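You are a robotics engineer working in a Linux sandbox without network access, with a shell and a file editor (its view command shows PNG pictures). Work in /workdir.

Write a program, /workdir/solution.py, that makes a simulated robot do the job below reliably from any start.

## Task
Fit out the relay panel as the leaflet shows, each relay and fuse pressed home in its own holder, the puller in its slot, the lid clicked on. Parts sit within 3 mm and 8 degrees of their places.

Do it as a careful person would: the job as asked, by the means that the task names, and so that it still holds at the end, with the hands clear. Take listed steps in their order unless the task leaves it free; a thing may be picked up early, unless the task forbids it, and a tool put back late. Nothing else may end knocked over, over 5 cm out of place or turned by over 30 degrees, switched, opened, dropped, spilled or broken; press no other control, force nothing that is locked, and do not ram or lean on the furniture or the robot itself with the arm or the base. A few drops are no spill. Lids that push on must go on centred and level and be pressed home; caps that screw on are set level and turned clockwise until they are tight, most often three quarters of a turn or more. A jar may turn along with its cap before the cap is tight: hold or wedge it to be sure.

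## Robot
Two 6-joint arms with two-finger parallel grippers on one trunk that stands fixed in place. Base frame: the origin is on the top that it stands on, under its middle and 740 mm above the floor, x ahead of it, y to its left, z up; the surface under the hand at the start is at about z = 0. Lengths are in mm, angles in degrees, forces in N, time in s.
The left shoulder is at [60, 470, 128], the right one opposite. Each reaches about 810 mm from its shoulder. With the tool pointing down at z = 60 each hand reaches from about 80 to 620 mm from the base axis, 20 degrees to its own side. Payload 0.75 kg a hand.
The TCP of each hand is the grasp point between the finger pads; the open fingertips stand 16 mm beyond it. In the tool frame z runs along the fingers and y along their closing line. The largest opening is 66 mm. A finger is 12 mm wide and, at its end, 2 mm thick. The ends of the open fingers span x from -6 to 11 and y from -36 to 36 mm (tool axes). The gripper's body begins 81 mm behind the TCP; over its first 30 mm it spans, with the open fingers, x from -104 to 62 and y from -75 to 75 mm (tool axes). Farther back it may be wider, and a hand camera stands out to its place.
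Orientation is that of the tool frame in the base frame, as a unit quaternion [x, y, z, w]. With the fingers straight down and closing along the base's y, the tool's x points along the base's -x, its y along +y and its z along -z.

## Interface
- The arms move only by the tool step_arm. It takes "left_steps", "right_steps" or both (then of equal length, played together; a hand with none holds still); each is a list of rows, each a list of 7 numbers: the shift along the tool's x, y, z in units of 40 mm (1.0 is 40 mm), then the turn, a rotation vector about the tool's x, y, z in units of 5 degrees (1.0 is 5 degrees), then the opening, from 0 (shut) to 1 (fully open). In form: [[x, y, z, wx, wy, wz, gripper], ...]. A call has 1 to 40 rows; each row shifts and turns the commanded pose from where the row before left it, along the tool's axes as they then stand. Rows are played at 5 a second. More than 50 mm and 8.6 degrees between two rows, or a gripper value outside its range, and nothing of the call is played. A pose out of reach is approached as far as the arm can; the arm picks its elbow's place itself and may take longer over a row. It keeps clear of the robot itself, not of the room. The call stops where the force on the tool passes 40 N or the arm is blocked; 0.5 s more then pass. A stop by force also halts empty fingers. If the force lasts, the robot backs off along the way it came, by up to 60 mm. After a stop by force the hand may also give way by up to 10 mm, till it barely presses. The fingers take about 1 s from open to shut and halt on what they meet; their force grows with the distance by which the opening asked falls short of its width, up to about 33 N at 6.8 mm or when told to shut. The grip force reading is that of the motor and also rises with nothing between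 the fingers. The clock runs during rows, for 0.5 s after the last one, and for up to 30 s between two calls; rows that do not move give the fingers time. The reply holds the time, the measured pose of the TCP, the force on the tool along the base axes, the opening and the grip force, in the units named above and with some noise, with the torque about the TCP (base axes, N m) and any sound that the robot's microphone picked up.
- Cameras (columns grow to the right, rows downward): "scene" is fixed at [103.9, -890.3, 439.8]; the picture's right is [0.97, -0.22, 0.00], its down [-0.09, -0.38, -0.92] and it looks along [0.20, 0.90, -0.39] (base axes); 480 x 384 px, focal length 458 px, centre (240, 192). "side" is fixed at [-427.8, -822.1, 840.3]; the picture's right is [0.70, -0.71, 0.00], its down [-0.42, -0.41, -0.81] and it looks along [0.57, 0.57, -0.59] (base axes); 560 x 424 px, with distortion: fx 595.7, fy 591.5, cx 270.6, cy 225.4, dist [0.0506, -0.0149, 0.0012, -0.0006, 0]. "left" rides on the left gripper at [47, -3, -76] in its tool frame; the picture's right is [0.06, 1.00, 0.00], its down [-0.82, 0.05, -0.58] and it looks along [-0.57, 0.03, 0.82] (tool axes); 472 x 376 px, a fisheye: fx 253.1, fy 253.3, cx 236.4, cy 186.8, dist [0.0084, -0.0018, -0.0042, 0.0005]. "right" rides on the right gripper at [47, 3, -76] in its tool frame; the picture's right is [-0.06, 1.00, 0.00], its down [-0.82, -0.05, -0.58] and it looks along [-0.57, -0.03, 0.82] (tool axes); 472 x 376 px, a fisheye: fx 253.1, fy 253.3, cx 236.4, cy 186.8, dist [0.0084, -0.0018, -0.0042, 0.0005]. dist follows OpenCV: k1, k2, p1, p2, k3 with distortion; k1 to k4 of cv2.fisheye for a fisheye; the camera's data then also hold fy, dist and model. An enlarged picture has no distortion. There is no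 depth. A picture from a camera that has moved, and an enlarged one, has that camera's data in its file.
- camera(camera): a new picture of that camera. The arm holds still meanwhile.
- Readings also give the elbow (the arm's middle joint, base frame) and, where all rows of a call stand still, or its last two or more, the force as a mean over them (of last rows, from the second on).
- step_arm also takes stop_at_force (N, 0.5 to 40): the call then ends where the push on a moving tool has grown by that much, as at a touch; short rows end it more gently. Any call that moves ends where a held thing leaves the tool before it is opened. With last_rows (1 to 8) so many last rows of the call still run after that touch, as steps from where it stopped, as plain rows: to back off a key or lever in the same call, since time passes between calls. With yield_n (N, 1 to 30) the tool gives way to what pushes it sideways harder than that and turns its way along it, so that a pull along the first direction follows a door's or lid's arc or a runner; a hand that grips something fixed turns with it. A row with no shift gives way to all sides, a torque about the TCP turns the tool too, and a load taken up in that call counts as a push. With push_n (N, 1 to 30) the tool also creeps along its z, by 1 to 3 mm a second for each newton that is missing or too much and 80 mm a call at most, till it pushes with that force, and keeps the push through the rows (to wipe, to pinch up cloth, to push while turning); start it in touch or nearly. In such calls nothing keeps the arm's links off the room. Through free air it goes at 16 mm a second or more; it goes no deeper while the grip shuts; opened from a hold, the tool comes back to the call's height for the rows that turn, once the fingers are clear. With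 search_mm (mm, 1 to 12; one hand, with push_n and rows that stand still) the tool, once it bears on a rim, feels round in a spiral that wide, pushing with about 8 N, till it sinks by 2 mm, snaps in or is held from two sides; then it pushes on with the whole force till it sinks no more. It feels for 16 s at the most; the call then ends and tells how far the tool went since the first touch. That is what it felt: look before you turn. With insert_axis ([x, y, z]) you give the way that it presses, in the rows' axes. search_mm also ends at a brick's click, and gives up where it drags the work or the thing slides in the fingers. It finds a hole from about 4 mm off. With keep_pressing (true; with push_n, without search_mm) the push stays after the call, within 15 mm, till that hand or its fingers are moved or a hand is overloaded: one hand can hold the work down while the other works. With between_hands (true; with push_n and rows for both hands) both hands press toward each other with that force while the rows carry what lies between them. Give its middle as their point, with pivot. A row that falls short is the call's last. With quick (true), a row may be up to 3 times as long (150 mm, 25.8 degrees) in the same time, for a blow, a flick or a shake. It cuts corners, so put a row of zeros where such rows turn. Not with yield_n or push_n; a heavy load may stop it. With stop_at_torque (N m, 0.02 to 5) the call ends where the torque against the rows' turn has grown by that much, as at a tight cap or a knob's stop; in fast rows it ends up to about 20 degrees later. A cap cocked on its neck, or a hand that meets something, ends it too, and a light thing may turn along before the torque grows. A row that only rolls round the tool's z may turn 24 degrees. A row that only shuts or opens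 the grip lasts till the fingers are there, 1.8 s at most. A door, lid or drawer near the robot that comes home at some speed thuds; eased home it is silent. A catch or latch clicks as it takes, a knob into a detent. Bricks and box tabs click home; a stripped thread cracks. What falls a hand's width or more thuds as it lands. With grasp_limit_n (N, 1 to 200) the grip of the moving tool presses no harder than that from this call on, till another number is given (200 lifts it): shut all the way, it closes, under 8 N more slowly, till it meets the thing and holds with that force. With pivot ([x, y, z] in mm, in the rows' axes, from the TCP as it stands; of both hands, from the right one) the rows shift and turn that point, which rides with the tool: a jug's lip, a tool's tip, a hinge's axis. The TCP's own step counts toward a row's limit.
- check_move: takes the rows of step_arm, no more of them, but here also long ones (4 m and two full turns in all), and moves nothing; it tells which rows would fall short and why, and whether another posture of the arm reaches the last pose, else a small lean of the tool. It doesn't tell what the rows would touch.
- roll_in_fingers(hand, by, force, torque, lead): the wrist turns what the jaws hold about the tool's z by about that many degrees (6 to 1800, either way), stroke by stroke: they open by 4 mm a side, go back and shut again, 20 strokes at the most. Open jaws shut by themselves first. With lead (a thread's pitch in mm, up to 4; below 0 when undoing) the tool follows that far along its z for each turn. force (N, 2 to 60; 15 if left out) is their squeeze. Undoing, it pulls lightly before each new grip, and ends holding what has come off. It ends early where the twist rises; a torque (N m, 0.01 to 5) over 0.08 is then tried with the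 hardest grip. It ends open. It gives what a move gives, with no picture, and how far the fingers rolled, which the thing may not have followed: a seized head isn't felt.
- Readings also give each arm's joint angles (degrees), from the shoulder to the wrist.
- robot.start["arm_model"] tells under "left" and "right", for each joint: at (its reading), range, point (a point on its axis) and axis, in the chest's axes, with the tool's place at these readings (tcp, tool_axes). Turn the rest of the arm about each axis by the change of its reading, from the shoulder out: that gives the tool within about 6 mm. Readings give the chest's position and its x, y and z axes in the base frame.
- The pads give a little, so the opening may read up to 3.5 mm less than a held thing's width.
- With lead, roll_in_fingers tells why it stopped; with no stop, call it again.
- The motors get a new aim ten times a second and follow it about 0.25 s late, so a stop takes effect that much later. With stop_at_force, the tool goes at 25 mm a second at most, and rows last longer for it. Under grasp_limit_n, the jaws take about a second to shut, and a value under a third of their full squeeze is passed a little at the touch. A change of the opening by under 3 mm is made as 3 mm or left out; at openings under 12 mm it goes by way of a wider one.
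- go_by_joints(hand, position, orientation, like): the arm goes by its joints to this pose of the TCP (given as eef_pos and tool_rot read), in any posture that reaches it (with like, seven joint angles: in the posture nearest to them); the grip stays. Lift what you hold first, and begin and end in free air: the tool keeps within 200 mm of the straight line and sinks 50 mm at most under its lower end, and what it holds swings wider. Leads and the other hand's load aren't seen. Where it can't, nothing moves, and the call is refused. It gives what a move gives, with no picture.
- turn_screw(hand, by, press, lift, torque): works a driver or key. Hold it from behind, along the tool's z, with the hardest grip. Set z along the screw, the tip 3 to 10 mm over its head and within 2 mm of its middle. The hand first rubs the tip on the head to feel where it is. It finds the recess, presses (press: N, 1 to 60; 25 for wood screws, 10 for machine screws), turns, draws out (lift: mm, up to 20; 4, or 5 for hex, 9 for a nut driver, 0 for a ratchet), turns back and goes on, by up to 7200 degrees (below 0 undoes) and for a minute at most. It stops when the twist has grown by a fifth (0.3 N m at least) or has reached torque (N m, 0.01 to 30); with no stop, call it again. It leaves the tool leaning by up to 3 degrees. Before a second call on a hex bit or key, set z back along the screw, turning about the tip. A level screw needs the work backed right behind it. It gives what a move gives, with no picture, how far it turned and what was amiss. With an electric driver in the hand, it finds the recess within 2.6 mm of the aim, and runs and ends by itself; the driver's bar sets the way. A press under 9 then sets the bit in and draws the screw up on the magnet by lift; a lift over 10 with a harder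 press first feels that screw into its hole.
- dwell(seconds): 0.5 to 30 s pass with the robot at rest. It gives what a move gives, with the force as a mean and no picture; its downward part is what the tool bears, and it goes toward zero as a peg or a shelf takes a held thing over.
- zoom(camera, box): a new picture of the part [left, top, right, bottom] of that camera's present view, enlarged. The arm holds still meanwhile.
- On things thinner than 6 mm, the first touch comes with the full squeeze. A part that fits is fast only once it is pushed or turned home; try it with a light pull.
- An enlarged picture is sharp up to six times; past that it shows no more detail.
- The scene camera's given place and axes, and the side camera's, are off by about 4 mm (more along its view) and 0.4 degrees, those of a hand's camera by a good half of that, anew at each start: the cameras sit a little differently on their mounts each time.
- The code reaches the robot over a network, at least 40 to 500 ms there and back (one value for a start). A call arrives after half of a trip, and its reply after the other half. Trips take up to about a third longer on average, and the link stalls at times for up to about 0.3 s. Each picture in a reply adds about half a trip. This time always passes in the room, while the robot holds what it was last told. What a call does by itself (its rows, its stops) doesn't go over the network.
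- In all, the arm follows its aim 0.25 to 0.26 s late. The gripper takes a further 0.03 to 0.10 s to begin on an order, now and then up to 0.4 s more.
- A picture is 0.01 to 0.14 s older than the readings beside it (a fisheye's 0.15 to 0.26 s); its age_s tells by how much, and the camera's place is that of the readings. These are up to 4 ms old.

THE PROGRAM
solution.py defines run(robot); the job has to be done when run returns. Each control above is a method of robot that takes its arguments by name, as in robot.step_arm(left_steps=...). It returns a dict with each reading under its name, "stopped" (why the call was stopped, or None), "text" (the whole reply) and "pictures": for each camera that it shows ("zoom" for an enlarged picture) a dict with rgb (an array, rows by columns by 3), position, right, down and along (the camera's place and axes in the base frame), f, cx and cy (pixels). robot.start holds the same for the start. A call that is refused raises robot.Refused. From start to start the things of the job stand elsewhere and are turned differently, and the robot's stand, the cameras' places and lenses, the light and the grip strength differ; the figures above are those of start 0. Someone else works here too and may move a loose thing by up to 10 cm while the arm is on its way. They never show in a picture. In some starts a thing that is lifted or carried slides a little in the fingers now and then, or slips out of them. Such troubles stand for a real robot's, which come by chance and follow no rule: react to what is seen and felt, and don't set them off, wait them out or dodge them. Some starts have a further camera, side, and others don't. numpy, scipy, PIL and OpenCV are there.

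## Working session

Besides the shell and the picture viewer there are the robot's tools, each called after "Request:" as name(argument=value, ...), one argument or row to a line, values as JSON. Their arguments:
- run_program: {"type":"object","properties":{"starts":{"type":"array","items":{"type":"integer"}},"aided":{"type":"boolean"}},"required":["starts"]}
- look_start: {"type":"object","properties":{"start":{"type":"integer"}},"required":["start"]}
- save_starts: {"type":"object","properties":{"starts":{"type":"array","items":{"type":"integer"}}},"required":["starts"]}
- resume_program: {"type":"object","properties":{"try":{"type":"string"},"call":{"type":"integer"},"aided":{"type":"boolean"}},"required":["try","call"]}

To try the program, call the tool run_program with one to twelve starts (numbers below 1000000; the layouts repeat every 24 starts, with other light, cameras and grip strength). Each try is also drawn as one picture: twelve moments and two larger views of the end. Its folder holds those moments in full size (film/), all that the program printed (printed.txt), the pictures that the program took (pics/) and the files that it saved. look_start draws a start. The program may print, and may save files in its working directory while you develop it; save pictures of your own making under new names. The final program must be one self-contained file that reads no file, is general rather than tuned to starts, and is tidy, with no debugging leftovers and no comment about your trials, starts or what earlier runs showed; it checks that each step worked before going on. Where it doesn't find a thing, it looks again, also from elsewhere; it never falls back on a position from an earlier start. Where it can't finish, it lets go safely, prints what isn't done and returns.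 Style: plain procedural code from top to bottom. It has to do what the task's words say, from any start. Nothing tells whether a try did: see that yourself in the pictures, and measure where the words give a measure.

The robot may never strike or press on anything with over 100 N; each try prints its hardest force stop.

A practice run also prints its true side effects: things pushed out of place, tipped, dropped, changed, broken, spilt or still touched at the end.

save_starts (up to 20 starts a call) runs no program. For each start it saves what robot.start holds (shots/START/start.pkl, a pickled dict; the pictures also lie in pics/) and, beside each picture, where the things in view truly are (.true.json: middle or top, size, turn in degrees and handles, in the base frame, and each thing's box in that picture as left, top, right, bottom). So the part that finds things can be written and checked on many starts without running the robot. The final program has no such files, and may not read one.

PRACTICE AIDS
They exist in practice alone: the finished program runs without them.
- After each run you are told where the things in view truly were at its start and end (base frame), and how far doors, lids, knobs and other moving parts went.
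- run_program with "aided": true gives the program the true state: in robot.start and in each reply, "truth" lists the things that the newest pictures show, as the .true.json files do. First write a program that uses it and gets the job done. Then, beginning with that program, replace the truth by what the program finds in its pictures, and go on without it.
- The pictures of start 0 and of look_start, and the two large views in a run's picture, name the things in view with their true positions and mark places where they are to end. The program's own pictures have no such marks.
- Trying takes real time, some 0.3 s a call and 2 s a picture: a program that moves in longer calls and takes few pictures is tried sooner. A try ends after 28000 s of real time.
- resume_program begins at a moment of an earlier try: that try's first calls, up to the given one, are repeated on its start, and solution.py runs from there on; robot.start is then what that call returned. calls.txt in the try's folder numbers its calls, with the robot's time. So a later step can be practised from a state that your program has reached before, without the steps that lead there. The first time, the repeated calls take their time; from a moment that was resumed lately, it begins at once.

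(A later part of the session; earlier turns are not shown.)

```bash
cd /workdir/dev; cat src/70_insert.py src/90_main.py
```

```text
# ---------------------------------------------------------------- taking and leaving

def hover_over(hand, T):
    """The pose over a working pose at which the opened hand is clear of everything."""
    boxes, points, hover = obstacles(), hand_points(66), shifted(T, 25 * UP)
    for height in (25, 35, 45, 60, 80):
        q = joints_for(hand, shifted(T, height * UP))
        if not within_limits(q):
            break
        hover = shifted(T, height * UP)
        if clearance(hand, q, boxes, points) > 18:
            break
    return hover


def lift_off(hand, T):
    """Takes the hand straight up from a working pose."""
    here, hover = tool_at(hand), hover_over(hand, T)
    if not follow(hand, line_path(hand, here, shifted(here, 9 * UP), 4) + line_path(hand, shifted(here, 9 * UP), hover), rest=0):
        resync(hand)


def ease_off(hand):
    """Takes the load off a hand that bears on something."""
    for _ in range(8):
        if ARM[hand]["force"][2] < 3.5:
            break
        play(hand, [shifted(ARM[hand]["command"], UP * np.clip(ARM[hand]["force"][2] / 8, 0.6, 3))])
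    return not bearing(hand)


def holding(hand, part):
    return ARM[hand]["width"] > min(grip_width(part["kind"], part["in_hand"]), KINDS[part["kind"]]["body"][2]) - 4


def still_there(hand, part):
    """A last look from over the part, since it may have been moved while the hand was on its way."""
    kind, P = part["kind"], part["pose"]
    view = prepared(photo(hand, part["place"], 90), part["colour"])
    T = fit_part([view], kind, P, (2, 1.5, 1), (P, [0.7, 0.7, 0.7, 1, 1, 1]))
    merit = judge([view], kind, T) @ MERIT
    say("there", merit, middle_of(kind, T) - part["place"])  # dev
    keep("there", pic=view["picture"], T=T, kind=kind, merit=merit)  # dev
    doubted, part["doubted"] = part.get("doubted"), part["place"]
    return merit > (0.35 if kind in ("lid", "puller") else 0.6) or (doubted is not None and np.linalg.norm(doubted - part["place"]) < 3)


def take(hand, part, T, opening):
    """Picks the part up; tells whether the hand holds it."""
    kind, P = part["kind"], part["pose"]
    ARM[hand]["grip"] = opening / 66
    if not travel(hand, hover_over(hand, T), rest=2) or not still_there(hand, part):
        return False
    over = apply(P, part_points(kind))[:, 2].max() - apply(T, FINGERTIP)[:, 2].min()
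    slope = -T[2, 1] * T[:3, 1] * [1, 1, 0]
    if miss(hand, T, PAD)[2] > over + 14:
        go_line(hand, shifted(T, (UP + slope) * (over + 9)), 8)
    arrived = creep(hand, shifted(T, slope * over), PAD, over + 2, 1.0)
    for share in (0.66, 0.33) if np.linalg.norm(slope) > 0.05 else ():
        arrived = arrived and creep(hand, shifted(T, slope * over * share), PAD, over * share, 1.5)
    if arrived and not creep(hand, T, PAD, 0.4, 2.0):
        arrived = miss(hand, T, PAD)[2] < min(3.5, over - 2) and ease_off(hand)
    part["in_hand"] = shifted(inv(T) @ P, -(miss(hand, T, PAD) @ T[:3, :3]) * [1, 0, 1])
    say("take", hand, arrived, miss(hand, T, PAD), opening)  # dev
    if arrived:
        set_grip(hand, 0)
        say("width", ARM[hand]["width"], grip_width(kind, part["in_hand"]))  # dev
    held = arrived and holding(hand, part) and ARM[hand]["width"] < grip_width(kind, part["in_hand"]) + 2
    if not held:
        set_grip(hand, opening)
    lift_off(hand, T)
    if held and holding(hand, part):
        MAP["wrong"].append((part["name"], part["place"]))
        part.update(doubted=None, disturbed=True)
        return True
    return False


def put(hand, part, T):
    """Lays the held part down at a tool pose and lets it go; tells whether it got there."""
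    kind = part["kind"]
    hover = hover_over(hand, T)
    if not (travel(hand, shifted(hover, 8 * UP), part) and go_line(hand, shifted(T, 6 * UP), 10) and holding(hand, part)):
        return False
    creep(hand, T, PAD, 0, 3.0)
    ease_off(hand)
    set_pose(part, shifted(T, miss(hand, T, PAD) * [1, 1, 0]) @ part["in_hand"])
    set_grip(hand, grip_width(kind, part["in_hand"]) + 10)
    lift_off(hand, T)
    return True


def put_aside(hand, part, index):
    """Gets rid of a part that is still in the hand; if it has fallen, its place is forgotten."""
    for _ in range(3):
        if not holding(hand, part):
            break
        if part["kind"] == "lid":
            plan = (0, None, part["pose"] @ inv(part["in_hand"]))
        else:
            plan = resting_plan(part, index, [(0, hand, part["in_hand"])], obstacles(part))
        if plan and put(hand, part, plan[2]):
            return
    if not holding(hand, part):
        say("LOST", part["name"])  # dev
        set_pose(part, None)


def move(part, index):
    """Lays a part where it can be taken to its holder from; tells whether there was a grip for that."""
    kind, P, boxes = part["kind"], part["pose"], obstacles(part)
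    grips = []
    for cost, hand, T, opening in moving_grips(kind, P, boxes)[:40]:
        if sum(grip[1] == hand for grip in grips) < 6 and allowed(hand, T):
            grips.append((cost + CHANCE.uniform(0, part.get("failures", 0)), hand, inv(T) @ P, T, opening))
    plan = resting_plan(part, index, grips, boxes) if grips else None
    if plan is None:
        return False
    _, (_, hand, _, T, opening), _, S = plan
    say("move", hand, plan[0], plan[1][0], round(np.degrees(np.arccos(-T[2, 2]))), middle_of(kind, S))  # dev
    if not take(hand, part, T, opening):
        part["failures"] = part.get("failures", 0) + 1
        return True
    laid = put_pose(kind, S, part["in_hand"])
    if not put(hand, part, plan[2] if laid is None else laid):
        put_aside(hand, part, index)
    return True


def drag(part):
    """Draws a part that no grip can reach into the open under shut fingertips; tells whether there was a way."""
    kind, boxes = part["kind"], obstacles(part)
    points, upward = apply(part["pose"], part_points(kind)) + 2 * UP, np.abs(part["pose"][2, :3])
    top = part["place"] + UP * KINDS[kind]["body"][upward.argmax()] / 2 / upward.max()
    ways = []
    for heading in np.radians(np.arange(0, 360, 20)):
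        shift = 45 * rz(heading)[:, 0]
        room = [distances(points + shift * share, boxes).min() for share in np.linspace(0, 1, 10)]
        if min(room) > min(room[0], 5) - 0.5 and room[-1] > 10:
            ways.append((min(room[-1], 35) - np.linalg.norm((top + shift)[:2] - [260, 250 * np.sign(top[1])]) / 4, shift))
    for _, shift in sorted(ways, key=lambda way: -way[0]):
        for hand, T, point in fingertip_poses(top, HANDS, boxes, shift):
            ARM[hand]["grip"] = 0.0
            if travel(hand, shifted(T, 32 * UP)) and go_line(hand, shifted(T, 10 * UP), 8):
                creep(hand, T, point, 2, 1.0)
                pressed = shifted(T, -5 * UP)
                follow(hand, line_path(hand, tool_at(hand), pressed, 2) + line_path(hand, pressed, shifted(pressed, shift), 3), free=False)
                say("drag", hand, shift, miss(hand, shifted(T, shift), point))  # dev
                lift_off(hand, shifted(T, shift))
                part.update(pose=None, place=part["place"] + 0.8 * shift)
                return True
    return False


# ---------------------------------------------------------------- setting a part into its holder

def watch(hand, target, working):
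    """Puts the hand's camera where it sees aslant under the other hand, which is to take the working poses."""
    other, points, choices = other_than(hand), hand_points(66), []
    boxes = obstacles(more=[b for T in working for b in arm_boxes(other, joints_for(other, T))])
    leaning = np.arctan2(*-working[0][1::-1, 2])
    ARM[hand]["grip"] = 1.0
    for bearing in np.radians(np.arange(0, 360, 15)):
        off = np.degrees(np.arccos(np.cos(bearing - leaning))) if working[0][2, 2] > -0.98 else 125
        for rise, distance in lattice([28, 36, 46], [190, 240, 300], [0])[:, :2] if off > 70 else []:
            ray = rz(bearing) @ ry(-np.radians(rise))[:, 0]
            for yaw, tilt in lattice(np.degrees(bearing) + np.array([0, 150, 180, 210]), [-25, -10, 50], [0])[:, :2]:
                T = pose(tool_turn(yaw, tilt), 0)
                T[:3, 3] = target + ray * distance - T[:3, :3] @ LENS
                seen = apply(inv(T @ ARM[hand]["mount"]), target)
                q = joints_for(hand, T)
                if abs(seen[0]) < 0.55 * seen[2] and -0.6 * seen[2] < seen[1] < 0.5 * seen[2] and within_limits(q, 2):
                    cost = 0.4 * abs(off - 125) + 0.6 * rise + 0.12 * distance + 0.1 * np.degrees(np.abs(q - ARM[hand]["q"])).max()
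                    choices.append((cost, len(choices), T, q))
    around = target + lattice([-16, 16], [-16, 16], [-20, 20])
    for _, _, T, q in sorted(choices)[:200]:
        if (not behind_fingers(apply(inv(T), around), LENS, 66).any() and clearance(hand, q, boxes, points) > 30
                and travel(hand, T, rest=2, beside=True)):
            return True
    return False


def view_on_panel(hand, target, span, colour):
    """A close view whose camera is placed by the panel's marks around the target."""
    picture = photo(hand, target, span)
    view = prepared(picture, colour, on_table=False)
    C = fine_panel(picture, inv(PANEL["pose"]) @ view["camera"], (2.5, 1.5), (0.6, 0.05), 3)[0]
    return dict(view, camera=PANEL["pose"] @ C)


def inspect(hand, part, watched):
    """Measures how the part sits in the hand; gives how well that agrees, and the error of the hand's reckoned pose."""
    kind = part["kind"]
    target = middle_of(kind, tool_at(hand) @ part["in_hand"])
    views = [view_on_panel(h, target, span, part["colour"]) for h, span in ((hand, 100), (other_than(hand), 90))[:1 + watched]]
    tool = views[0]["camera"] @ inv(ARM[hand]["mount"])
    views[0]["free"][:] = 1
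    for view in views:
        view.update(holder=tool, opening=ARM[hand]["width"])
    along_fingers = np.abs(part["in_hand"][1, :3])
    spread = np.r_[2.0 - 1.3 * along_fingers, 0.8 + 4 * along_fingers]
    poses, merits = [], []
    for slips in (lattice([0], [0, 4, -4, 8, -8, 14, -14], [0]), lattice([-4, 0, 4], np.arange(-28, 29, 8), [-4, 0, 4])):
        for x, pitch, z in slips:
            start = tool @ twist_about(PAD, [x, 0, z, 0, pitch, 0]) @ part["in_hand"]
            poses.append(fit_part(views, kind, start, (3, 2, 1.5, 1, 0.7), (start, spread)))
            merits.append(judge(views, kind, poses[-1]) @ [1, 0.3, 0.5, 0])
        if max(merits) > 0.8:
            break
    say("inspect", watched, max(merits), twist_of(inv(tool @ part["in_hand"]) @ poses[int(np.argmax(merits))]), apply(tool @ inv(tool_at(hand)), target) - target)  # dev
    part["in_hand"] = inv(tool) @ poses[int(np.argmax(merits))]
    keep("inspect", pics=[v["picture"] for v in views], cams=[v["camera"] for v in views], tool=tool, T=tool @ part["in_hand"], kind=kind, col=part["colour"], opening=ARM[hand]["width"], merit=max(merits))  # dev
    return max(merits), tool @ inv(tool_at(hand))


def work_in(hand, part, goal):
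    """Feels the part into its holder and pushes it most of the way; tells whether it went in."""
    size = KINDS[part["kind"]]
    T, tip = goal @ inv(part["in_hand"]), apply(part["in_hand"], -size["blades"][3] * UP)

    def depth():
        return size["way"] - miss(hand, T, tip)[2]

    go_line(hand, shifted(T, UP * (size["way"] + 6)), 3)
    if not creep(hand, T, tip, size["way"] + 1.3, np.abs(goal[:2, :2]) @ [0.6, 0.35], 1.5):
        return False
    trace = []  # dev
    sent = depth()
    while sent - depth() < 2.5 and depth() < size["way"] - size["short"] and nudge(hand, T, tip, 0.7 if depth() < 2 else 1.5):
        sent += 0.7 if depth() < 2 else 1.5
        trace.append([0, *(miss(hand, T, tip) @ goal[:3, :3])[:2], depth(), ARM[hand]["force"][2]])  # dev
    T = shifted(T, miss(hand, T, tip) * [1, 1, 0])
    force, gained = 3.0, 0.0
    while depth() < size["way"] - size["short"] and force < (30 if depth() > 2 else size["probe"]):
        before, force = depth(), force + 3
        if not nudge(hand, T, tip, gained, pressing(hand, ARM[hand]["q"], tip, 3)):
            break
        gained = max(depth() - before, 0)
        trace.append([force, *(miss(hand, T, tip) @ goal[:3, :3])[:2], depth(), ARM[hand]["force"][2]])  # dev
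    entered = depth() > 0.45 * size["way"]
    say("work", entered, "touch", np.array([t for t in trace if not t[0]][-1:])[:, 1:4].ravel(), "depths", np.round([t[3] for t in trace if t[0]], 1))  # dev
    keep("work", trace=trace, kind=part["kind"])  # dev
    follow(hand, [ARM[hand]["q"]], free=False)
    return entered


def set_in(hand, part, goal):
    """Takes the held part to its holder and works it in; tells whether it is left there."""
    kind, way = part["kind"], KINDS[part["kind"]]["way"]
    T = goal @ inv(part["in_hand"])
    above = shifted(T, UP * (way + 12))
    if not (travel(hand, shifted(T, UP * (way + 38)), part) and go_line(hand, above, 8, rest=2)):
        return False
    watched = holding(hand, part) and watch(other_than(hand), middle_of(kind, above @ part["in_hand"]), [above, T])
    for aside in ((0, 0), (0, 0), (0, 0.6), (0, -0.6), (0.9, 0), (-0.9, 0)):
        if not holding(hand, part):
            return False
        merit, error = inspect(hand, part, watched)
        aim = inv(error) @ goal @ twist([*aside, 0, 0, 0, 0])
        T = aim @ inv(part["in_hand"])
        if merit < 0.35 or setting_cost(hand, kind, shifted(aim, UP), part["in_hand"], obstacles(part)) == np.inf:
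            break
        if work_in(hand, part, aim):
            set_pose(part, goal)
            set_grip(hand, grip_width(kind, part["in_hand"]) + 6)
            lift_off(hand, T)
            return True
        above = shifted(T, UP * (way + 12))
        go_line(hand, above, 5, rest=2)
    go_line(hand, shifted(above, 26 * UP))
    return False


def press_home(part, hands):
    """Presses on the part's head with shut fingertips; gives how far it then stands over its seat."""
    head = apply(part["pose"], UP * KINDS[part["kind"]]["body"][2])
    for hand, T, point in fingertip_poses(head, hands, obstacles(part)):
        ARM[hand]["grip"] = 0.0
        if not (travel(hand, shifted(T, 32 * UP)) and go_line(hand, shifted(T, 12 * UP), 8)):
            continue
        creep(hand, T, point, 5.5, 0.8)
        sent = miss(hand, T, point)[2]
        while -4 < sent > miss(hand, T, point)[2] - 2.5 and nudge(hand, T, point, 1.5):
            sent -= 1.5
        trace = [miss(hand, T, point)[2]]  # dev
        gained = 0.0
        for force in (9, 15, 21, 27, 33):
            before = miss(hand, T, point)[2]
            if before < -2 or not nudge(hand, T, point, gained, pressing(hand, ARM[hand]["q"], point, 6)):
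                break
            gained = max(before - miss(hand, T, point)[2], 0)
            trace.append(miss(hand, T, point)[2])  # dev
            if force > 25 and miss(hand, T, point)[2] < 0.6:
                break
        height = miss(hand, T, point)[2]
        say("press", hand, round(np.degrees(np.arccos(-T[2, 2]))), np.round(trace, 1), miss(hand, T, point)[:2], ARM[hand]["force"])  # dev
        lift_off(hand, T)
        return height
    return np.inf


# ---------------------------------------------------------------- the job

def make_room(part):
    """Looks at the part's neighbours, or else moves the nearest one away; tells whether anything changed."""
    if not moving_grips(part["kind"], part["pose"], obstacles(loose=False)):
        return False
    near = [other for other in PARTS if other is not part and other["kind"] not in ("lid", "puller")
            and other["place"] is not None and np.linalg.norm(other["place"] - part["place"]) < 75]
    for other in sorted(near, key=lambda o: (o["pose"] is not None, np.linalg.norm(o["place"] - part["place"]))):
        if other["pose"] is None:
            look_at(other)
            return True
        holder = [k for k, (name, *_) in enumerate(HOLDERS) if name == other["name"] and k not in PANEL["filled"]]
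        if look_at(other) and move(other, holder[0]):
            return True
    return False


def fit(name, index):
    """Brings a part of that name home to a holder (the lid has no index); tells whether it sits there."""
    for _ in range(12):
        part = find(name)
        if part is None:
            return False
        kind = part["kind"]
        plans = direct_plans(kind, part["pose"], index, obstacles(part)) if is_level(part["pose"]) else []
        plan = next((plan for plan in plans[:6] if allowed(plan[1], plan[2])), None)
        if plan is None or (plan[0] > 3.5 or part.get("failures", 0) % 3 == 2) and kind not in ("lid", "puller") and not part.get("staged"):
            part["staged"] = True
            if kind != "lid" and (move(part, index) or plan is None and (make_room(part) or drag(part))):
                continue
            if plan is None:
                return False
        _, hand, T, opening, goal = plan
        say("direct", hand, plan[0], round(np.degrees(np.arccos(-T[2, 2]))))  # dev
        if take(hand, part, T, opening):
            if not set_in(hand, part, goal):
                put_aside(hand, part, index)
            elif kind == "puller" or abs(press_home(part, [hand, other_than(hand)])) < 1.3:
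                PARTS[:] = [other for other in PARTS if other is not part]
                ROOM["seated"] += part_boxes(part)[:1]
                PANEL["filled"][index] = True
                return True
        part.update(failures=part.get("failures", 0) + 1, staged=False)
    return False


def run(robot):
    wake_arms(robot)
    draw_panel()
    PARTS[:] = [dict(name=name, kind=kind, colour=colour_of(name), place=None, pose=None)
                for name, kind, *_ in HOLDERS + [("lid", "lid")]]
    if not get_bearings():
        print("Nothing is done: the panel, the racks or the leaflet could not be made out.")
        return
    fit_all()


def fit_all():
    for index, (name, *_) in list(enumerate(HOLDERS)) * 2:
        if index not in PANEL["filled"]:
            mark(index)  # dev
            fit(name, index)
    if len(PANEL["filled"]) == len(HOLDERS):
        mark(None)  # dev
        fit("lid", None)
    for hand in HANDS:
        go_home(hand)
    print("Not done: " + ", ".join(part["name"] for part in PARTS) if PARTS else "The panel is fitted out and closed.")
```

```bash
cd /workdir/dev; cat src/10_geom.py src/20_arm.py src/35_kinds.py
```

```text
import cv2
import numpy as np
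from scipy import ndimage
from scipy.optimize import least_squares
from scipy.spatial.transform import Rotation

# ---------------------------------------------------------------- geometry

HANDS = ("right", "left")
SIDE = {"left": 1.0, "right": -1.0}
UPPER_ARM, UPPER_BEND, FOREARM, WRIST_TO_TCP = 305.94, np.radians(11.31), 300.0, 199.75
JOINT_LOW = np.radians([-100, -98, 32, -168, 16, -168])
JOINT_HIGH = np.radians([74.5, 65, 171, 168, 120, 168])
TIP = np.array([0, 0, 16.0])
LENS = np.array([47.0, 0, -76])
DOWN = np.diag([-1.0, 1, -1])
UP = np.array([0, 0, 1.0])


def rx(a):
    c, s = np.cos(a), np.sin(a)
    return np.array([[1, 0, 0], [0, c, -s], [0, s, c]])


def ry(a):
    c, s = np.cos(a), np.sin(a)
    return np.array([[c, 0, s], [0, 1, 0], [-s, 0, c]])


def rz(a):
    c, s = np.cos(a), np.sin(a)
    return np.array([[c, -s, 0], [s, c, 0], [0, 0, 1]])


def pose(R, p):
    T = np.eye(4)
    T[:3, :3], T[:3, 3] = R, p
    return T


def inv(T):
    return pose(T[:3, :3].T, -T[:3, :3].T @ T[:3, 3])


def apply(T, points):
    return np.asarray(points, float) @ T[:3, :3].T + T[:3, 3]


def shifted(T, by):
    return pose(T[:3, :3], T[:3, 3] + by)


def twist(v):
    """The pose of a shift (mm) and a rotation vector (degrees)."""
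    return pose(cv2.Rodrigues(np.radians(v[3:6]))[0], v[:3])


def twist_about(point, v):
    T = twist(v)
    return shifted(T, point - T[:3, :3] @ point)


def turn_of(R):
    """The rotation vector of R in degrees."""
    return np.degrees(cv2.Rodrigues(np.ascontiguousarray(R[:3, :3]))[0][:, 0])


def twist_of(T):
    return np.r_[T[:3, 3], turn_of(T)]


def between(A, B, share):
    turn = twist(np.r_[0, 0, 0, turn_of(A[:3, :3].T @ B[:3, :3]) * share])
    return shifted(A @ turn, (B[:3, 3] - A[:3, 3]) * share)


def tool_turn(yaw, tilt, lean=0.0):
    """Tool axes: yaw is the heading of its -x, tilt lifts the camera side, lean lifts one finger."""
    return rz(np.radians(yaw)) @ ry(np.radians(tilt)) @ rx(np.radians(lean)) @ DOWN


def shoulder(hand):
    return np.array([60, 470 * SIDE[hand], 128.0])


def chain(hand, q):
    """The joints' axes, a point on each, and the tool's pose."""
    m = -SIDE[hand]
    waist = rz(m * q[0])
    fore = waist @ ry(q[1] + q[2])
    root = shoulder(hand)
    elbow = root + (waist @ ry(q[1] + UPPER_BEND))[:, 2] * UPPER_ARM
    wrist = elbow + fore[:, 2] * FOREARM
    rolled = fore @ rz(m * q[3])
    R = rolled @ ry(q[4]) @ rz(m * q[5])
    axes = np.array([m * UP, waist[:, 1], waist[:, 1], m * fore[:, 2], rolled[:, 1], m * R[:, 2]])
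    return axes, np.array([root, root, elbow, wrist, wrist, wrist]), pose(R, wrist + R[:, 2] * WRIST_TO_TCP)


def forward(hand, q):
    return chain(hand, q)[2]


def inverse(hand, T):
    """Joint angles for the tool pose T, elbow up; NaN if it is too far."""
    m = -SIDE[hand]
    w = T[:3, 3] - T[:3, 2] * WRIST_TO_TCP - shoulder(hand)
    c = (w @ w - UPPER_ARM ** 2 - FOREARM ** 2) / (2 * UPPER_ARM * FOREARM)
    if abs(c) > 1:
        return np.full(6, np.nan)
    waist, bend = np.arctan2(w[1], w[0]), np.arccos(c)
    upper = np.arctan2(np.hypot(w[0], w[1]), w[2]) - np.arctan2(FOREARM * np.sin(bend), UPPER_ARM + FOREARM * c)
    M = (rz(waist) @ ry(upper + bend)).T @ T[:3, :3]
    return np.array([m * waist, upper - UPPER_BEND, bend + UPPER_BEND, m * np.arctan2(M[1, 2], M[0, 2]),
                     np.arccos(np.clip(M[2, 2], -1, 1)), m * np.arctan2(M[2, 1], -M[2, 0])])


def lever(hand, q, point):
    """How a point of the tool moves with each joint (3 x 6, mm per radian)."""
    axes, roots, _ = chain(hand, q)
    return np.cross(axes, point - roots).T


def project(picture, points):
    """Pixels of points given in the camera's own frame."""
    X = np.asarray(points, float)
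    k = picture.get("dist")
    if picture.get("model") == "fisheye":
        r = np.hypot(X[..., 0], X[..., 1]) + 1e-9
        t = np.arctan2(r, X[..., 2])
        t2 = t * t
        s = t * (1 + t2 * (k[0] + t2 * (k[1] + t2 * (k[2] + t2 * k[3])))) / r
        x, y = X[..., 0] * s, X[..., 1] * s
    else:
        z = np.maximum(X[..., 2], 1e-3)
        x, y = X[..., 0] / z, X[..., 1] / z
    return np.stack([picture["cx"] - 0.5 + picture["f"] * x,
                     picture["cy"] - 0.5 + picture.get("fy", picture["f"]) * y], -1)


def sample(image, pixels):
    uv = pixels.astype(np.float32)
    return cv2.remap(image, uv[..., 0], uv[..., 1], cv2.INTER_LINEAR, borderMode=cv2.BORDER_REPLICATE)


def inside(picture, pixels, margin=0):
    rows, columns = picture["rgb"].shape[:2]
    u, v = pixels[..., 0], pixels[..., 1]
    return (u >= margin) & (u <= columns - 1 - margin) & (v >= margin) & (v <= rows - 1 - margin)


def stated_camera(picture):
    u, _, v = np.linalg.svd(np.stack([picture["right"], picture["down"], picture["along"]], 1))
    return pose(u @ v, picture["position"])


# ---------------------------------------------------------------- arms
# Poses are true ones. The errors of each arm's joints, camera mount and foot are learned from the
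# panel, and each joint trails its command by a sag and a friction band that are fed forward.

STIFFNESS = np.array([110, 250, 150, 45, 75, 15.0])
ERROR_SPREAD = np.array([3, 3, 3, 3, 3, 3, 2.5, 2.5, 2.5, 0.35, 0.35, 0.35, 4, 4, 3, 0.3, 0.3, 0.01])
ARM = {}
LINK = {}


def read_pose(reply, hand):
    return pose(Rotation.from_quat(reply[hand + "_tool_rot"]).as_matrix(), reply[hand + "_eef_pos"])


def note(reply):
    for hand in HANDS:
        arm = ARM[hand]
        arm["q"] = inverse(hand, read_pose(reply, hand))
        arm["width"] = reply[hand + "_grip_width"]
        arm["force"] = np.array(reply.get(hand + "_mean force", reply[hand + "_contact_force"]))
    LINK["heard"] += [line.split(":")[1].strip() for line in reply["text"].split("\n") if line.startswith("heard:")]
    return reply


def wake_arms(robot):
    LINK.update(robot=robot, heard=[])
    for hand in HANDS:
        T = read_pose(robot.start, hand)
        ARM[hand] = dict(command=T, aim=inverse(hand, T), way=np.zeros(6), bias=np.zeros(6), grip=1.0,
                         lens=robot.start["pictures"][hand], camera=inv(T) @ stated_camera(robot.start["pictures"][hand]))
        set_errors(hand, np.zeros(18))
    note(robot.start)


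def set_errors(hand, errors):
    ARM[hand].update(errors=errors, offsets=np.radians(errors[:6]), foot=twist_about(shoulder(hand), errors[12:]),
                     mount=twist_about(LENS, errors[6:12]) @ ARM[hand]["camera"])


def joints_for(hand, T):
    return inverse(hand, inv(ARM[hand]["foot"]) @ T) - ARM[hand]["offsets"]


def tool_at(hand, q=None):
    return ARM[hand]["foot"] @ forward(hand, (ARM[hand]["q"] if q is None else q) + ARM[hand]["offsets"])


def within_limits(q, spare=0.0):
    return bool(np.all(q > JOINT_LOW + np.radians(spare)) and np.all(q < JOINT_HIGH - np.radians(spare)))


def lag(hand, q, way):
    """How far the command has to lead the joints when they last moved the given way."""
    axes, roots, T = chain(hand, q)
    load = np.zeros(6)
    for mass, place, carried_by in ((1.0, roots[3] + 100 * T[:3, 2], 6), (0.8, roots[3], 3), (0.5, roots[2], 2)):
        load[:carried_by] += mass * 9.81e-3 * (np.cross(axes, place - roots) @ -UP)[:carried_by]
    sag = -load * [0, 0.06, 0.08, 0.45, 0.4, 0]
    band = np.array([0.24, 0.065 * abs(load[1]), 0.42, 0.12, 0.13, 0.22])
    return np.radians(sag + band * way) + ARM[hand]["bias"]


def row_between(A, B, grip):
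    step = inv(A) @ B
    return [float(v) for v in (*step[:3, 3] / 40, *turn_of(step) / 5, grip)]


def resync(hand):
    """Makes the arm's command known again by giving it an absolute one at the place where it stands."""
    arm = ARM[hand]
    q = np.clip(arm["q"] + lag(hand, arm["q"], 0.0), JOINT_LOW, JOINT_HIGH)
    T = forward(hand, q)
    note(LINK["robot"].go_by_joints(hand=hand, position=T[:3, 3].tolist(),
                                    orientation=Rotation.from_matrix(T[:3, :3]).as_quat().tolist(),
                                    like=np.degrees(np.insert(q, 2, 0)).tolist()))
    arm.update(command=T, aim=arm["q"], way=np.zeros(6))


def play(hand, commands, rest=0, **options):
    """Sends commanded poses as rows; tells whether all were played."""
    arm = ARM[hand]
    commands = list(commands) + [commands[-1] if len(commands) else arm["command"]] * rest
    for first in range(0, len(commands), 40):
        part = [arm["command"]] + commands[first:first + 40]
        rows = [row_between(A, B, arm["grip"]) for A, B in zip(part, part[1:])]
        reply = note(LINK["robot"].step_arm(**{hand + "_steps": rows}, **options))
        arm["command"] = part[-1]
        if reply["stopped"] or "out of reach" in reply["text"]:
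            arm.update(command=read_pose(reply, hand), aim=arm["q"], way=np.zeros(6))
            return False
    return True


def follow(hand, path, rest=1, free=True, push=None, **options):
    """Runs along joint angles, one row each. In free air the lag that is left over is learned."""
    arm = ARM[hand]
    if not np.all(np.isfinite(path)):
        return False
    commands = []
    last = arm["q"] if free else arm["aim"]
    for k, q in enumerate(path):
        moved = np.abs(q - last) > np.radians(0.03)
        arm["way"] = np.where(moved, np.sign(q - last), arm["way"])
        last = np.where(moved, q, last)
        extra = 0.0 if push is None else push * (k + 1) / len(path)
        commands.append(forward(hand, q + lag(hand, q, arm["way"]) + extra))
    arm["aim"] = path[-1]
    smooth, previous = [], arm["command"]
    for T in commands:
        step = inv(previous) @ T
        count = int(max(np.linalg.norm(step[:3, 3]) / 49, np.linalg.norm(turn_of(step)) / 8.5)) + 1
        smooth += [between(previous, T, (i + 1) / count) for i in range(count)]
        previous = T
    done = play(hand, smooth, rest, **options)
    if done and free:
        arm["bias"] = np.clip(arm["bias"] + 0.8 * (path[-1] - arm["q"]), -0.02, 0.02)
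    return done


def joint_path(hand, start, goal, step=36.0, turn=6.8):
    """Rows along a straight line in joint space, slowing toward the end."""
    shares = np.linspace(0, 1, 13)
    poses = [forward(hand, start + (goal - start) * s) for s in shares]
    rows = np.cumsum([0] + [max(np.linalg.norm(B[:3, 3] - A[:3, 3]) / step, np.linalg.norm(turn_of(inv(A) @ B)) / turn,
                                1e-6) for A, B in zip(poses, poses[1:])])
    marks = np.linspace(0, rows[-1], int(rows[-1] + 0.4) + 2)[1:]
    if rows[-1] > 1.5:
        marks = np.insert(marks, -1, marks[-1] - 0.25)
    return [start + (goal - start) * s for s in np.interp(marks, rows, shares)]


def line_path(hand, start, goal, step=15.0):
    count = int(max(np.linalg.norm(goal[:3, 3] - start[:3, 3]) / step, np.linalg.norm(turn_of(inv(start) @ goal)) / 5)) + 1
    return [joints_for(hand, between(start, goal, (i + 1) / count)) for i in range(count)]


def go_line(hand, T, step=15.0, **options):
    return follow(hand, line_path(hand, tool_at(hand), T, step), **options)


def miss(hand, T, point=TIP):
    return apply(tool_at(hand), point) - apply(T, point)


def nudge(hand, T, point, down, lead=0.0):
    """One small step: down by so much, and sideways toward where a point of the tool belongs."""
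    command = shifted(ARM[hand]["command"], np.r_[np.clip(-0.6 * miss(hand, T, point)[:2], -1.5, 1.5), -down])
    joints = inverse(hand, command) + lead
    return bool(np.all(np.isfinite(joints))) and play(hand, [forward(hand, joints)])


def bearing(hand):
    return ARM[hand]["force"][2] > 6.5


def creep(hand, T, point, height, within, stride=3.5):
    """Lowers a point of the tool in small steps till it stands so high over its place, or bears on something."""
    for _ in range(int(abs(miss(hand, T, point)[2] - height) / stride) + 16):
        off = miss(hand, T, point)
        if off[2] - height < 0.5 and np.all(np.abs(off[:2]) < within):
            return True
        if not nudge(hand, T, point, np.clip(0.7 * (off[2] - height), -0.3, stride)) or bearing(hand):
            return False
    return bool(np.all(np.abs(miss(hand, T, point) - UP * height) < 2.0))


def pressing(hand, q, point, force):
    """The lead of the joints that makes a point of the tool press straight down with a force."""
    return lever(hand, q, apply(forward(hand, q), point)).T @ (-UP * force) / 1000 / STIFFNESS


def set_grip(hand, opening, rest=1, **options):
    """Opens the fingers to so many mm."""
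    ARM[hand]["grip"] = float(np.clip(opening / 66.0, 0, 1))
    play(hand, [], rest, **options)
    return ARM[hand]["width"]


def camera_of(picture):
    return tool_at(picture["hand"], picture["q"]) @ ARM[picture["hand"]]["mount"]


def photo(hand, target=None, span=None):
    """A picture of the hand's camera: all of it, or enlarged to so many mm around a point."""
    robot, arm = LINK["robot"], ARM[hand]
    if target is None:
        picture = robot.camera(camera=hand)["pictures"][hand]
    else:
        point = apply(inv(tool_at(hand) @ arm["mount"]), target)
        rows, columns = arm["lens"]["rgb"].shape[:2]
        half = int(np.clip(arm["lens"]["f"] * span / np.linalg.norm(point) / 2, 36, 150))
        u, v = np.clip(project(arm["lens"], point), half, [columns - half, rows - half]).astype(int).tolist()
        picture = robot.zoom(camera=hand, box=[u - half, v - half, u + half, v + half])["pictures"]["zoom"]
    arm["q"] = inverse(hand, stated_camera(picture) @ inv(arm["camera"]))
    return dict(picture, hand=hand, q=arm["q"], opening=arm["width"])


# ---------------------------------------------------------------- the parts
# Part frame: origin under the middle of the body, z from the blades to the head, x along the blades' width.
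# The lid's body is its handle, and its shell hangs where the others have blades.
#   blades  their width, how far their middles stand from the axis in x and in y, and their length
#   blob    the radius of the part's patch on the map
#   hold    the height at which the pads take it; axes: those of its axes that may lie between them
#   seat    the height of its origin over the panel's top when it is home
#   way     how far it sinks from the first touch; short: how much of that is left to the fingertips
#   probe   the force that may bear on it before it is known to have entered

KINDS = {
    "cube": dict(body=(28, 28, 25), round=1.2, blades=(6.6, 7.2, 7.1, 10.2), blob=13.0,
                 hold=12.0, axes=(0, 1), seat=0, way=10.2, short=2.0, probe=9),
    "micro": dict(body=(23, 15.5, 25), round=1.4, blades=(6.3, 5, 2.8, 10.2), blob=11.0,
                  hold=12.0, axes=(0, 1), seat=0, way=10.2, short=2.0, probe=9),
    "maxi": dict(body=(29.2, 8.9, 21.6), round=0.6, blades=(8.2, 8.2, 0, 12.8), blob=11.5,
                 hold=12.0, axes=(0,), seat=0, way=12.8, short=2.5, probe=9),
    "mini": dict(body=(19.1, 5.0, 12.3), round=0.5, blades=(5.3, 4.65, 0, 6.6), blob=6.5,
                 hold=7.5, axes=(0,), seat=0, way=6.6, short=2.8, probe=15),
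    "puller": dict(body=(12, 8, 36), round=0.5, blades=(0, 0, 0, 0), blob=6.0,
                   hold=25.0, axes=(0, 1), seat=-12, way=15.45, short=0.0, probe=6),
    "lid": dict(body=(60, 11.6, 23), round=1.0, blades=(0, 116, 67.6, 36), blob=20.0,
                hold=12.0, axes=(1,), seat=30, way=6.0, short=0.0, probe=9),
}
HUES = {"red": (0, 9), "orange": (15, 11), "brown": (13, 7), "yellow": (40, 12), "green": (124, 35),
        "blue": (233, 18), "purple": (272, 20), "wood": (26, 9)}
PAD = np.array([3.2, 0, 12.5])


def lattice(xs, ys, zs):
    return np.stack(np.meshgrid(xs, ys, zs, indexing="ij"), -1).reshape(-1, 3).astype(float)


def colour_of(name):
    return {"fuse puller": "white", "lid": "red"}.get(name) or name.split()[-2]


def blade_block(kind):
    width, x, y, length = KINDS[kind]["blades"]
    return x + width / 2, y + 0.4, length


def part_points(kind):
    (w, t, body), (x, y, length) = KINDS[kind]["body"], blade_block(kind)
    xs, ys = [np.linspace(-half, half, int(half / 12) + 2) for half in (x, y)]
    return np.concatenate([lattice([-w / 2, 0, w / 2], [-t / 2, t / 2], [0, body]), lattice(xs, ys, [-length, 0])])


def middle_of(kind, T):
    return apply(T, UP * KINDS[kind]["body"][2] / 2)


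def holder_pose(index, half_turns=0):
    """The pose of a part that is home; no index means the lid."""
    kind, place = ("lid", (0, 0)) if index is None else HOLDERS[index][1:3]
    turn = np.pi * (half_turns + 0.5 * (kind not in ("micro", "mini")))
    return PANEL["pose"] @ pose(rz(turn), [*place, KINDS[kind]["seat"]])
```

```bash
cd /workdir/dev; cat src/30_panel.py src/60_look.py
```

```text
# ---------------------------------------------------------------- the panel
# Panel frame: origin in the middle of its top, x away from the robot, y to the left.

PANEL_HEIGHT, COLLAR_HEIGHT = 34.0, 3.45
RIM = {"cube": (31.3, 31.3), "micro": (26.2, 18.6), "maxi": (12.2, 32.6), "mini": (22.2, 8.5), "puller": (11.6, 15.1)}
PRINT_X = {"cube": 17.3, "micro": 19.75, "maxi": -15.1, "mini": -55.2}

# name, kind, place on the panel, the label printed by it and that label's height and width
HOLDERS = [
    ("black relay", "cube", (38, 84), "FAN", (5.8, 14.9)),
    ("yellow relay", "cube", (38, 37), "GLOW", (5.6, 23.3)),
    ("grey relay", "cube", (38, -10), "PUMP", (5.8, 21.7)),
    ("small brown relay", "micro", (38, -51), "HORN", (4.6, 17.5)),
    ("small blue relay", "micro", (38, -88), "LAMP", (4.7, 17.9)),
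    ("large blue fuse", "maxi", (-4, 82), "60 A", (5.6, 15.0)),
    ("large orange fuse", "maxi", (-4, 36), "40 A", (5.6, 14.9)),
    ("large red fuse", "maxi", (-4, -10), "50 A", (5.6, 14.9)),
    ("large green fuse", "maxi", (-4, -56), "30 A", (5.6, 14.9)),
    ("small orange fuse", "mini", (-39, 92), "5", (5.4, 4.5)),
    ("small red fuse", "mini", (-39, 69), "10", (5.4, 7.4)),
    ("small blue fuse", "mini", (-39, 46), "15", (5.8, 7.8)),
    ("small yellow fuse", "mini", (-39, 23), "20", (5.4, 8.2)),
    ("small red fuse", "mini", (-39, 0), "10", (5.4, 7.4)),
    ("small green fuse", "mini", (-39, -23), "30", (5.2, 8.2)),
    ("small white fuse", "mini", (-39, -46), "25", (5.4, 8.2)),
    ("small blue fuse", "mini", (-39, -69), "15", (5.8, 7.8)),
    ("small purple fuse", "mini", (-39, -92), "3", (5.2, 4.5)),
    ("fuse puller", "puller", (-4, -94), "", None),
]
PANEL = {}


def mark_template(size, text, blur, cell):
    """What a holder's rim or a printed label looks like from above."""
    half = [int(np.ceil((s / 2 + (1.0 if text else 1.5)) / cell)) for s in size]
    X, Y = np.meshgrid(*[(np.arange(8 * n + 4) - 4 * n - 1.5) * cell / 4 for n in half], indexing="ij")
    if text:
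        sheet = np.zeros((120, 420), np.uint8)
        cv2.putText(sheet, text, (20, 90), cv2.FONT_HERSHEY_SIMPLEX, 3, 255, 12, cv2.LINE_AA)
        x, y, w, h = cv2.boundingRect(sheet)
        image = sample(sheet, np.stack([x + w / 2 - 0.5 + Y * w / size[1], y + h / 2 - 0.5 + X * h / size[0]], -1)) / 255
    else:
        image = np.abs(np.maximum(np.abs(X) - size[0] / 2, np.abs(Y) - size[1] / 2)) < 1.0
    image = cv2.resize(image.astype(np.float32), (2 * half[1] + 1, 2 * half[0] + 1), interpolation=cv2.INTER_AREA)
    return cv2.GaussianBlur(image, (0, 0), blur / cell, borderType=cv2.BORDER_CONSTANT)


def draw_panel():
    """Templates of the single marks, and a rough one of the whole top."""
    marks, whole = [], np.zeros((131, 221), np.float32)
    for index, (_, kind, (x, y), text, size) in enumerate(HOLDERS):
        found = [((x, y, COLLAR_HEIGHT), RIM[kind], "")]
        if text:
            found.append(((PRINT_X[kind], y + (0.0 if text[0] == "1" or kind in ("cube", "micro") else 0.2), 0), size, text))
        for place, extent, words in found:
            marks.append(dict(holder=index, place=np.array(place), text=words, image=mark_template(extent, words, 0.5, 0.25)))
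            small = mark_template(extent, words, 0.8, 1.0) * (1.0 if words else 0.5)
            i, j = round(65 - place[0]) - small.shape[0] // 2, round(110 - place[1]) - small.shape[1] // 2
            whole[i:i + small.shape[0], j:j + small.shape[1]] += small
    PANEL.update(marks=marks, whole=whole - cv2.GaussianBlur(whole, (0, 0), 3), sights=[], filled={})


def peak(scores):
    """The best score and its place, to a fraction of a cell, from the middle of the array."""
    _, best, _, (j, i) = cv2.minMaxLoc(scores)
    if not (0 < i < scores.shape[0] - 1 and 0 < j < scores.shape[1] - 1):
        return -1.0, np.zeros(2)
    fine = [0.5 * (a - b) / (a - 2 * best + b - 1e-9)
            for a, b in (scores[[i - 1, i + 1], j], scores[i, [j - 1, j + 1]])]
    return best, np.array([i, j]) + fine - (np.array(scores.shape) - 1) / 2


def plan_view(picture, image, to_camera, middle, shape, cell):
    """The image laid on a level plane: rows run along -x, columns along -y."""
    X, Y = np.meshgrid(*[-(np.arange(n) - (n - 1) / 2) * cell for n in shape], indexing="ij")
    return sample(image, project(picture, apply(to_camera, np.stack([X, Y, 0 * X], -1) + middle)))


def brightness(picture):
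    return np.sqrt(picture["rgb"].mean(2, dtype=np.float32))


def rough_panel(picture, C, reach, turns, heights):
    """Corrects a camera pose in the panel's frame by matching the whole top."""
    grey, whole = brightness(picture), PANEL["whole"]
    best = (-np.inf, C)
    for height in heights:
        for turn in turns:
            tried = twist([0, 0, height, 0, 0, turn]) @ C
            view = plan_view(picture, grey, inv(tried), (0, 0, 1), np.array(whole.shape) + 2 * reach, 1.0)
            view = np.clip(view - cv2.GaussianBlur(view, (0, 0), 3), -1, 1)
            score, place = peak(cv2.matchTemplate(view, whole, cv2.TM_CCORR))
            if score > best[0]:
                best = (score, shifted(tried, [*place, 0]))
    return best[1]


def fine_panel(picture, C, reaches=(6, 4, 2.5), spread=(25, 5), least=5):
    """Fits a camera pose in the panel's frame to the marks; gives it, how many agree, and its covariance."""
    grey, scale, first = brightness(picture), 253 / picture["f"], C
    for reach in reaches:
        to_camera, places, pixels = inv(C), [], []
        for mark in PANEL["marks"]:
            covered = not mark["text"] and mark["holder"] in PANEL["filled"]
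            if covered or not inside(picture, project(picture, apply(to_camera, mark["place"])), 5):
                continue
            view = plan_view(picture, grey, to_camera, mark["place"], np.array(mark["image"].shape) + int(8 * reach), 0.25)
            score, place = peak(cv2.matchTemplate(view, mark["image"], cv2.TM_CCOEFF_NORMED))
            if score > (0.55 if mark["text"] else 0.35):
                places.append(mark["place"])
                pixels.append(project(picture, apply(to_camera, mark["place"] - [*place * 0.25, 0])))
        if len(places) < least:
            return first, 0, None

        def misfit(v):
            seen = project(picture, apply(inv(twist(v) @ C), places))
            return np.r_[scale * (seen - pixels).ravel(), 0.25 * twist_of(twist(v) @ C @ inv(first)) / np.repeat(spread, 3)]

        fit = least_squares(misfit, np.zeros(6), loss="cauchy", f_scale=(reach / 3.2) ** 1.7, max_nfev=12)
        C = twist(fit.x) @ C
    agreed = int(np.sum(np.hypot(*fit.fun[:-6].reshape(-1, 2).T) < 0.6))
    return C, agreed, np.linalg.inv(fit.jac.T @ fit.jac + 1e-6 * np.eye(6)) * 0.25 ** 2


def sight_panel(picture, reach=0, turns=range(-6, 7, 2), least=12):
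    """The camera's pose in the panel's frame, kept for the calibration; None if the panel doesn't show."""
    C = inv(PANEL["pose"]) @ camera_of(picture)
    if reach:
        C = rough_panel(picture, C, reach, turns, (-10, 0, 10))
    C, agreed, covariance = fine_panel(picture, C)
    if agreed < least:
        return None
    whiten = np.linalg.inv(np.linalg.cholesky(covariance + np.diag([0.15] * 3 + [0.05] * 3) ** 2))
    PANEL["sights"].append(dict(hand=picture["hand"], q=picture["q"], seen=inv(C), whiten=whiten))
    return C


def calibrate():
    """Fits both arms' errors and the panel's place and turn to all sightings."""
    def misfit(v):
        PANEL["pose"] = twist([v[0], v[1], PANEL_HEIGHT, 0, 0, v[2]])
        for hand, errors in zip(HANDS, v[3:].reshape(2, -1)):
            set_errors(hand, errors)
        off = [s["whiten"] @ twist_of(inv(PANEL["pose"]) @ camera_of(s) @ s["seen"]) for s in PANEL["sights"]]
        return np.r_[np.ravel(off), v[3:] / np.tile(ERROR_SPREAD, 2)]

    v = np.r_[twist_of(PANEL["pose"])[[0, 1, 5]], ARM[HANDS[0]]["errors"], ARM[HANDS[1]]["errors"]]
    for step in range(5):
        off = misfit(v)
        if step in (0, 2):
            slopes = np.array([(misfit(v + nudge) - off) / 0.01 for nudge in 0.01 * np.eye(len(v))])
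        weight = 1 / np.hypot(1, off / 2.5) if step else 1.0
        v = v - np.linalg.solve(slopes * weight @ slopes.T, slopes @ (weight * off))
    return misfit(v)


# ---------------------------------------------------------------- looking

# yaw, tilt, distance and sideways aim of the views from which an arm learns its errors
PANEL_VIEWS = ((90, 20, 260, 30), (90, 50, 260, 30), (90, 35, 180, -30), (135, 30, 210, 30), (180, 10, 200, 40),
               (20, 35, 190, 50), (-10, 10, 230, 50), (-90, -15, 230, 50), (-110, -30, 280, 30))
TABLE_VIEWS = ((120, 110), (130, 300), (300, 480), (330, 270), (470, 130), (540, 380))


def view_table(hand, spots):
    pictures = []
    for x, y in spots:
        if go_to_view(hand, np.array([x, y * SIDE[hand], 0.0]), 320) is not None:
            pictures.append(photo(hand))
    return pictures


def get_bearings():
    """Finds the panel, learns each arm's errors from it and maps the table; tells whether all that worked."""
    PANEL["pose"] = pose(np.eye(3), [295, 0, PANEL_HEIGHT])
    furnish()
    ROOM.update(racks=[], seated=[], unseen=[box(np.eye(4), (-100, -700, 0), (800, 700, 62))],
                leaflet=[box(pose(ry(np.radians(20)), [450, 0, 0]), (0, -430, -50), (250, 190, 310))])
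    pictures = []
    for hand in HANDS:
        own, side = [], SIDE[hand]
        for yaw, tilt, distance, aside in PANEL_VIEWS:
            T = viewing(apply(PANEL["pose"], [0, aside * side, 0]), tool_turn(side * yaw, tilt), distance, (-0.57, 0, 0.82))
            if not travel(hand, T, rest=2, margin=15):
                continue
            own.append(photo(hand))
            first = not PANEL["sights"]
            seen = sight_panel(own[-1], 150, range(-18, 19, 3)) if first else sight_panel(own[-1], 40)
            if seen is not None:
                if first:
                    x, y, _, _, _, turn = twist_of(camera_of(own[-1]) @ inv(seen))
                    PANEL["pose"] = twist([x, y, PANEL_HEIGHT, 0, 0, turn])
                calibrate()
        if sum(sight["hand"] == hand for sight in PANEL["sights"]) < 3:
            return False
        wide = view_table(hand, TABLE_VIEWS)
        for picture in wide:
            sight_panel(picture, 20, least=15)
        calibrate()
        ARM[hand]["tint"] = table_tint(own + wide)
        pictures += own + wide
    say("sights", len(PANEL["sights"]), calibrate().std(), PANEL["pose"][:3, 3])  # dev
    furnish()
    draw_map(pictures)
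    if not find_furniture():
        return False
    del ROOM["unseen"]
    spot_all()
    return True


def spot_all():
    for part in PARTS:
        set_pose(part, None)
        if part["kind"] == "lid":
            spot_lid(part)
        elif part["kind"] == "puller" and not part.get("disturbed"):
            spot_puller(part)
    spot_parts()
    keep("map", map=np.uint8(np.clip(MAP["colours"] * 190, 0, 255)), st=state())  # dev


def survey():
    """Maps the table anew."""
    say("SURVEY")  # dev
    pictures = [picture for hand in HANDS for picture in view_table(hand, ((300, 40), (190, 20)) + TABLE_VIEWS)]
    if pictures:
        draw_map(pictures)
        spot_all()


def colour_seen(views, kind, T):
    """Of the colours that such parts have, the one that this part shows."""
    colour = body_colour(views, kind, T)
    hue, saturation = hue_of(colour)
    names = sorted({colour_of(name) for name, its_kind, *_ in HOLDERS if its_kind == kind})
    if kind == "cube" and (saturation < 0.4 or colour.max() < 0.3):
        return "black" if colour.max() < 0.38 else "grey"
    if kind == "puller" or (kind == "mini" and saturation < 0.22):
        return "white"
    telling = {"red": -4, "orange": 12}
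    return min((name for name in names if name in HUES), key=lambda name: abs((hue - telling.get(name, HUES[name][0]) + 180) % 360 - 180))


def is_level(T):
    return np.abs(T[2, :3]).max() > 0.9998


def levelled(views, part, T):
    """The pose made level, unless the part leans on something."""
    kind, middle = part["kind"], middle_of(part["kind"], T)
    if abs(T[2, 2]) > 0.8:
        return T
    on_edge = abs(T[2, 0]) > 0.7
    level = lying(kind, *middle[:2], floor_at(middle), np.degrees(np.arctan2(T[1, 2], T[0, 2])), on_edge)
    level = fit_part(views, kind, level, (2, 1.5, 1), (level, [0.3, 3, 3, 5, 0.1, 0.1] if on_edge else [3, 0.3, 3, 0.1, 5, 0.1]))
    propped = distances(apply(level, part_points(kind)), obstacles(part)).min() < 3
    return T if propped and (judge(views, kind, T) - judge(views, kind, level)) @ MERIT > 0.06 else level


def refit_upright(pictures, part):
    """The pose of the lid or the puller where it is thought to stand; None if it doesn't."""
    kind, views = part["kind"], [prepared(picture, part["colour"]) for picture in pictures]
    poses = []
    for shift in lattice([-5, 0, 5], [-5, 0, 5], [0]):
        start = shifted(part["pose"], shift)
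        poses.append(fit_part(views, kind, start, (5, 4, 3, 2, 1.5, 1, 0.7), (start, [8, 8, 0.5, 0.1, 0.1, 5])))
    merits = [judge(views, kind, T) @ MERIT for T in poses]
    say("upright", kind, max(merits), twist_of(inv(part["pose"]) @ poses[int(np.argmax(merits))]))  # dev
    return poses[int(np.argmax(merits))] if max(merits) > (0.5 if kind == "lid" else 0.36) else None


def recognise(pictures, part, thorough):
    """The kind, colour and pose of what lies at a part's place; None if nothing fits."""
    if part["kind"] in ("lid", "puller") and part["pose"] is not None and part["pose"][2, 2] > 0.9:
        T = refit_upright(pictures, part)
        return None if T is None else (part["kind"], part["colour"], T)
    colour, floor = part["colour"], float(floor_at(part["place"]))
    for _ in range(2):
        views, fits = [prepared(picture, colour) for picture in pictures], []
        for kind in sorted({part["kind"], "cube", "micro", "maxi", "mini"}, key=lambda k: (k != part["kind"], k)):
            place = recentred(views, kind, np.r_[part["place"][:2], floor + KINDS[kind]["body"][1] / 2])
            fits.append((*locate(views, kind, place, floor, thorough and kind == part["kind"]), kind))
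            if fits[0][1] > 1.0:
                break
        T, merit, lead, kind = max(fits, key=lambda fit: fit[1] + 0.25 * (fit[3] == "puller"))
        supposed, colour = colour, colour_seen(views, kind, T)
        if colour == supposed:
            break
    say("see", kind, colour, merit, lead, middle_of(kind, T))  # dev
    if merit + 0.25 * (kind == "puller") < (0.85 if thorough else 0.98) or lead < (0.02 if thorough else 0.07):
        return None
    return kind, colour, levelled(views, dict(part, kind=kind) if kind != part["kind"] else part, T)


def look_at(part):
    """Looks closely at a part's place and notes what lies there; tells whether it is that part."""
    place, pictures, rays, found = part["place"], [], [], None
    for count in range(3):
        slant = 35 if part["kind"] in ("lid", "puller") else 25 * min(count, 1)
        for hand in sorted(HANDS, key=lambda h: -SIDE[h] * place[1]):
            ray = go_to_view(hand, place, 205, rays, slant)
            if ray is not None:
                rays.append(ray)
                pictures.append(photo(hand, place, 110 if part["kind"] == "lid" else 90))
                break
        if count and pictures:
            found = recognise(pictures, part, count == 2)
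            if found:
                break
    keep("look", pics=pictures, found=found, part=dict(part))  # dev
    twins = [other for other in PARTS if found and (other["kind"], other["colour"]) == found[:2]]
    set_pose(part, None)
    if twins:
        middle = middle_of(found[0], found[2])
        for other in PARTS:
            if other["place"] is not None and np.linalg.norm((other["place"] - middle)[:2]) < 12:
                set_pose(other, None)
        set_pose(min(twins, key=lambda other: (other is not part, other["pose"] is not None)), found[2])
    if part["pose"] is None:
        MAP["wrong"].append((part["name"], place))
        part["disturbed"] = True
    spot_parts()
    return part["pose"] is not None


def find(name):
    """A loose part of that name with its pose freshly measured; None if there is none to be seen."""
    for turn in range(3):
        if turn:
            survey()
        for _ in range(3):
            spotted = [part for part in PARTS if part["name"] == name and part["place"] is not None]
            if not spotted:
                break
            part = min(spotted, key=lambda p: (p.get("failures", 0), p["pose"] is None))
            was_seen = part["pose"] is not None
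            if look_at(part):
                return part
            if was_seen:
                break
    return None
```

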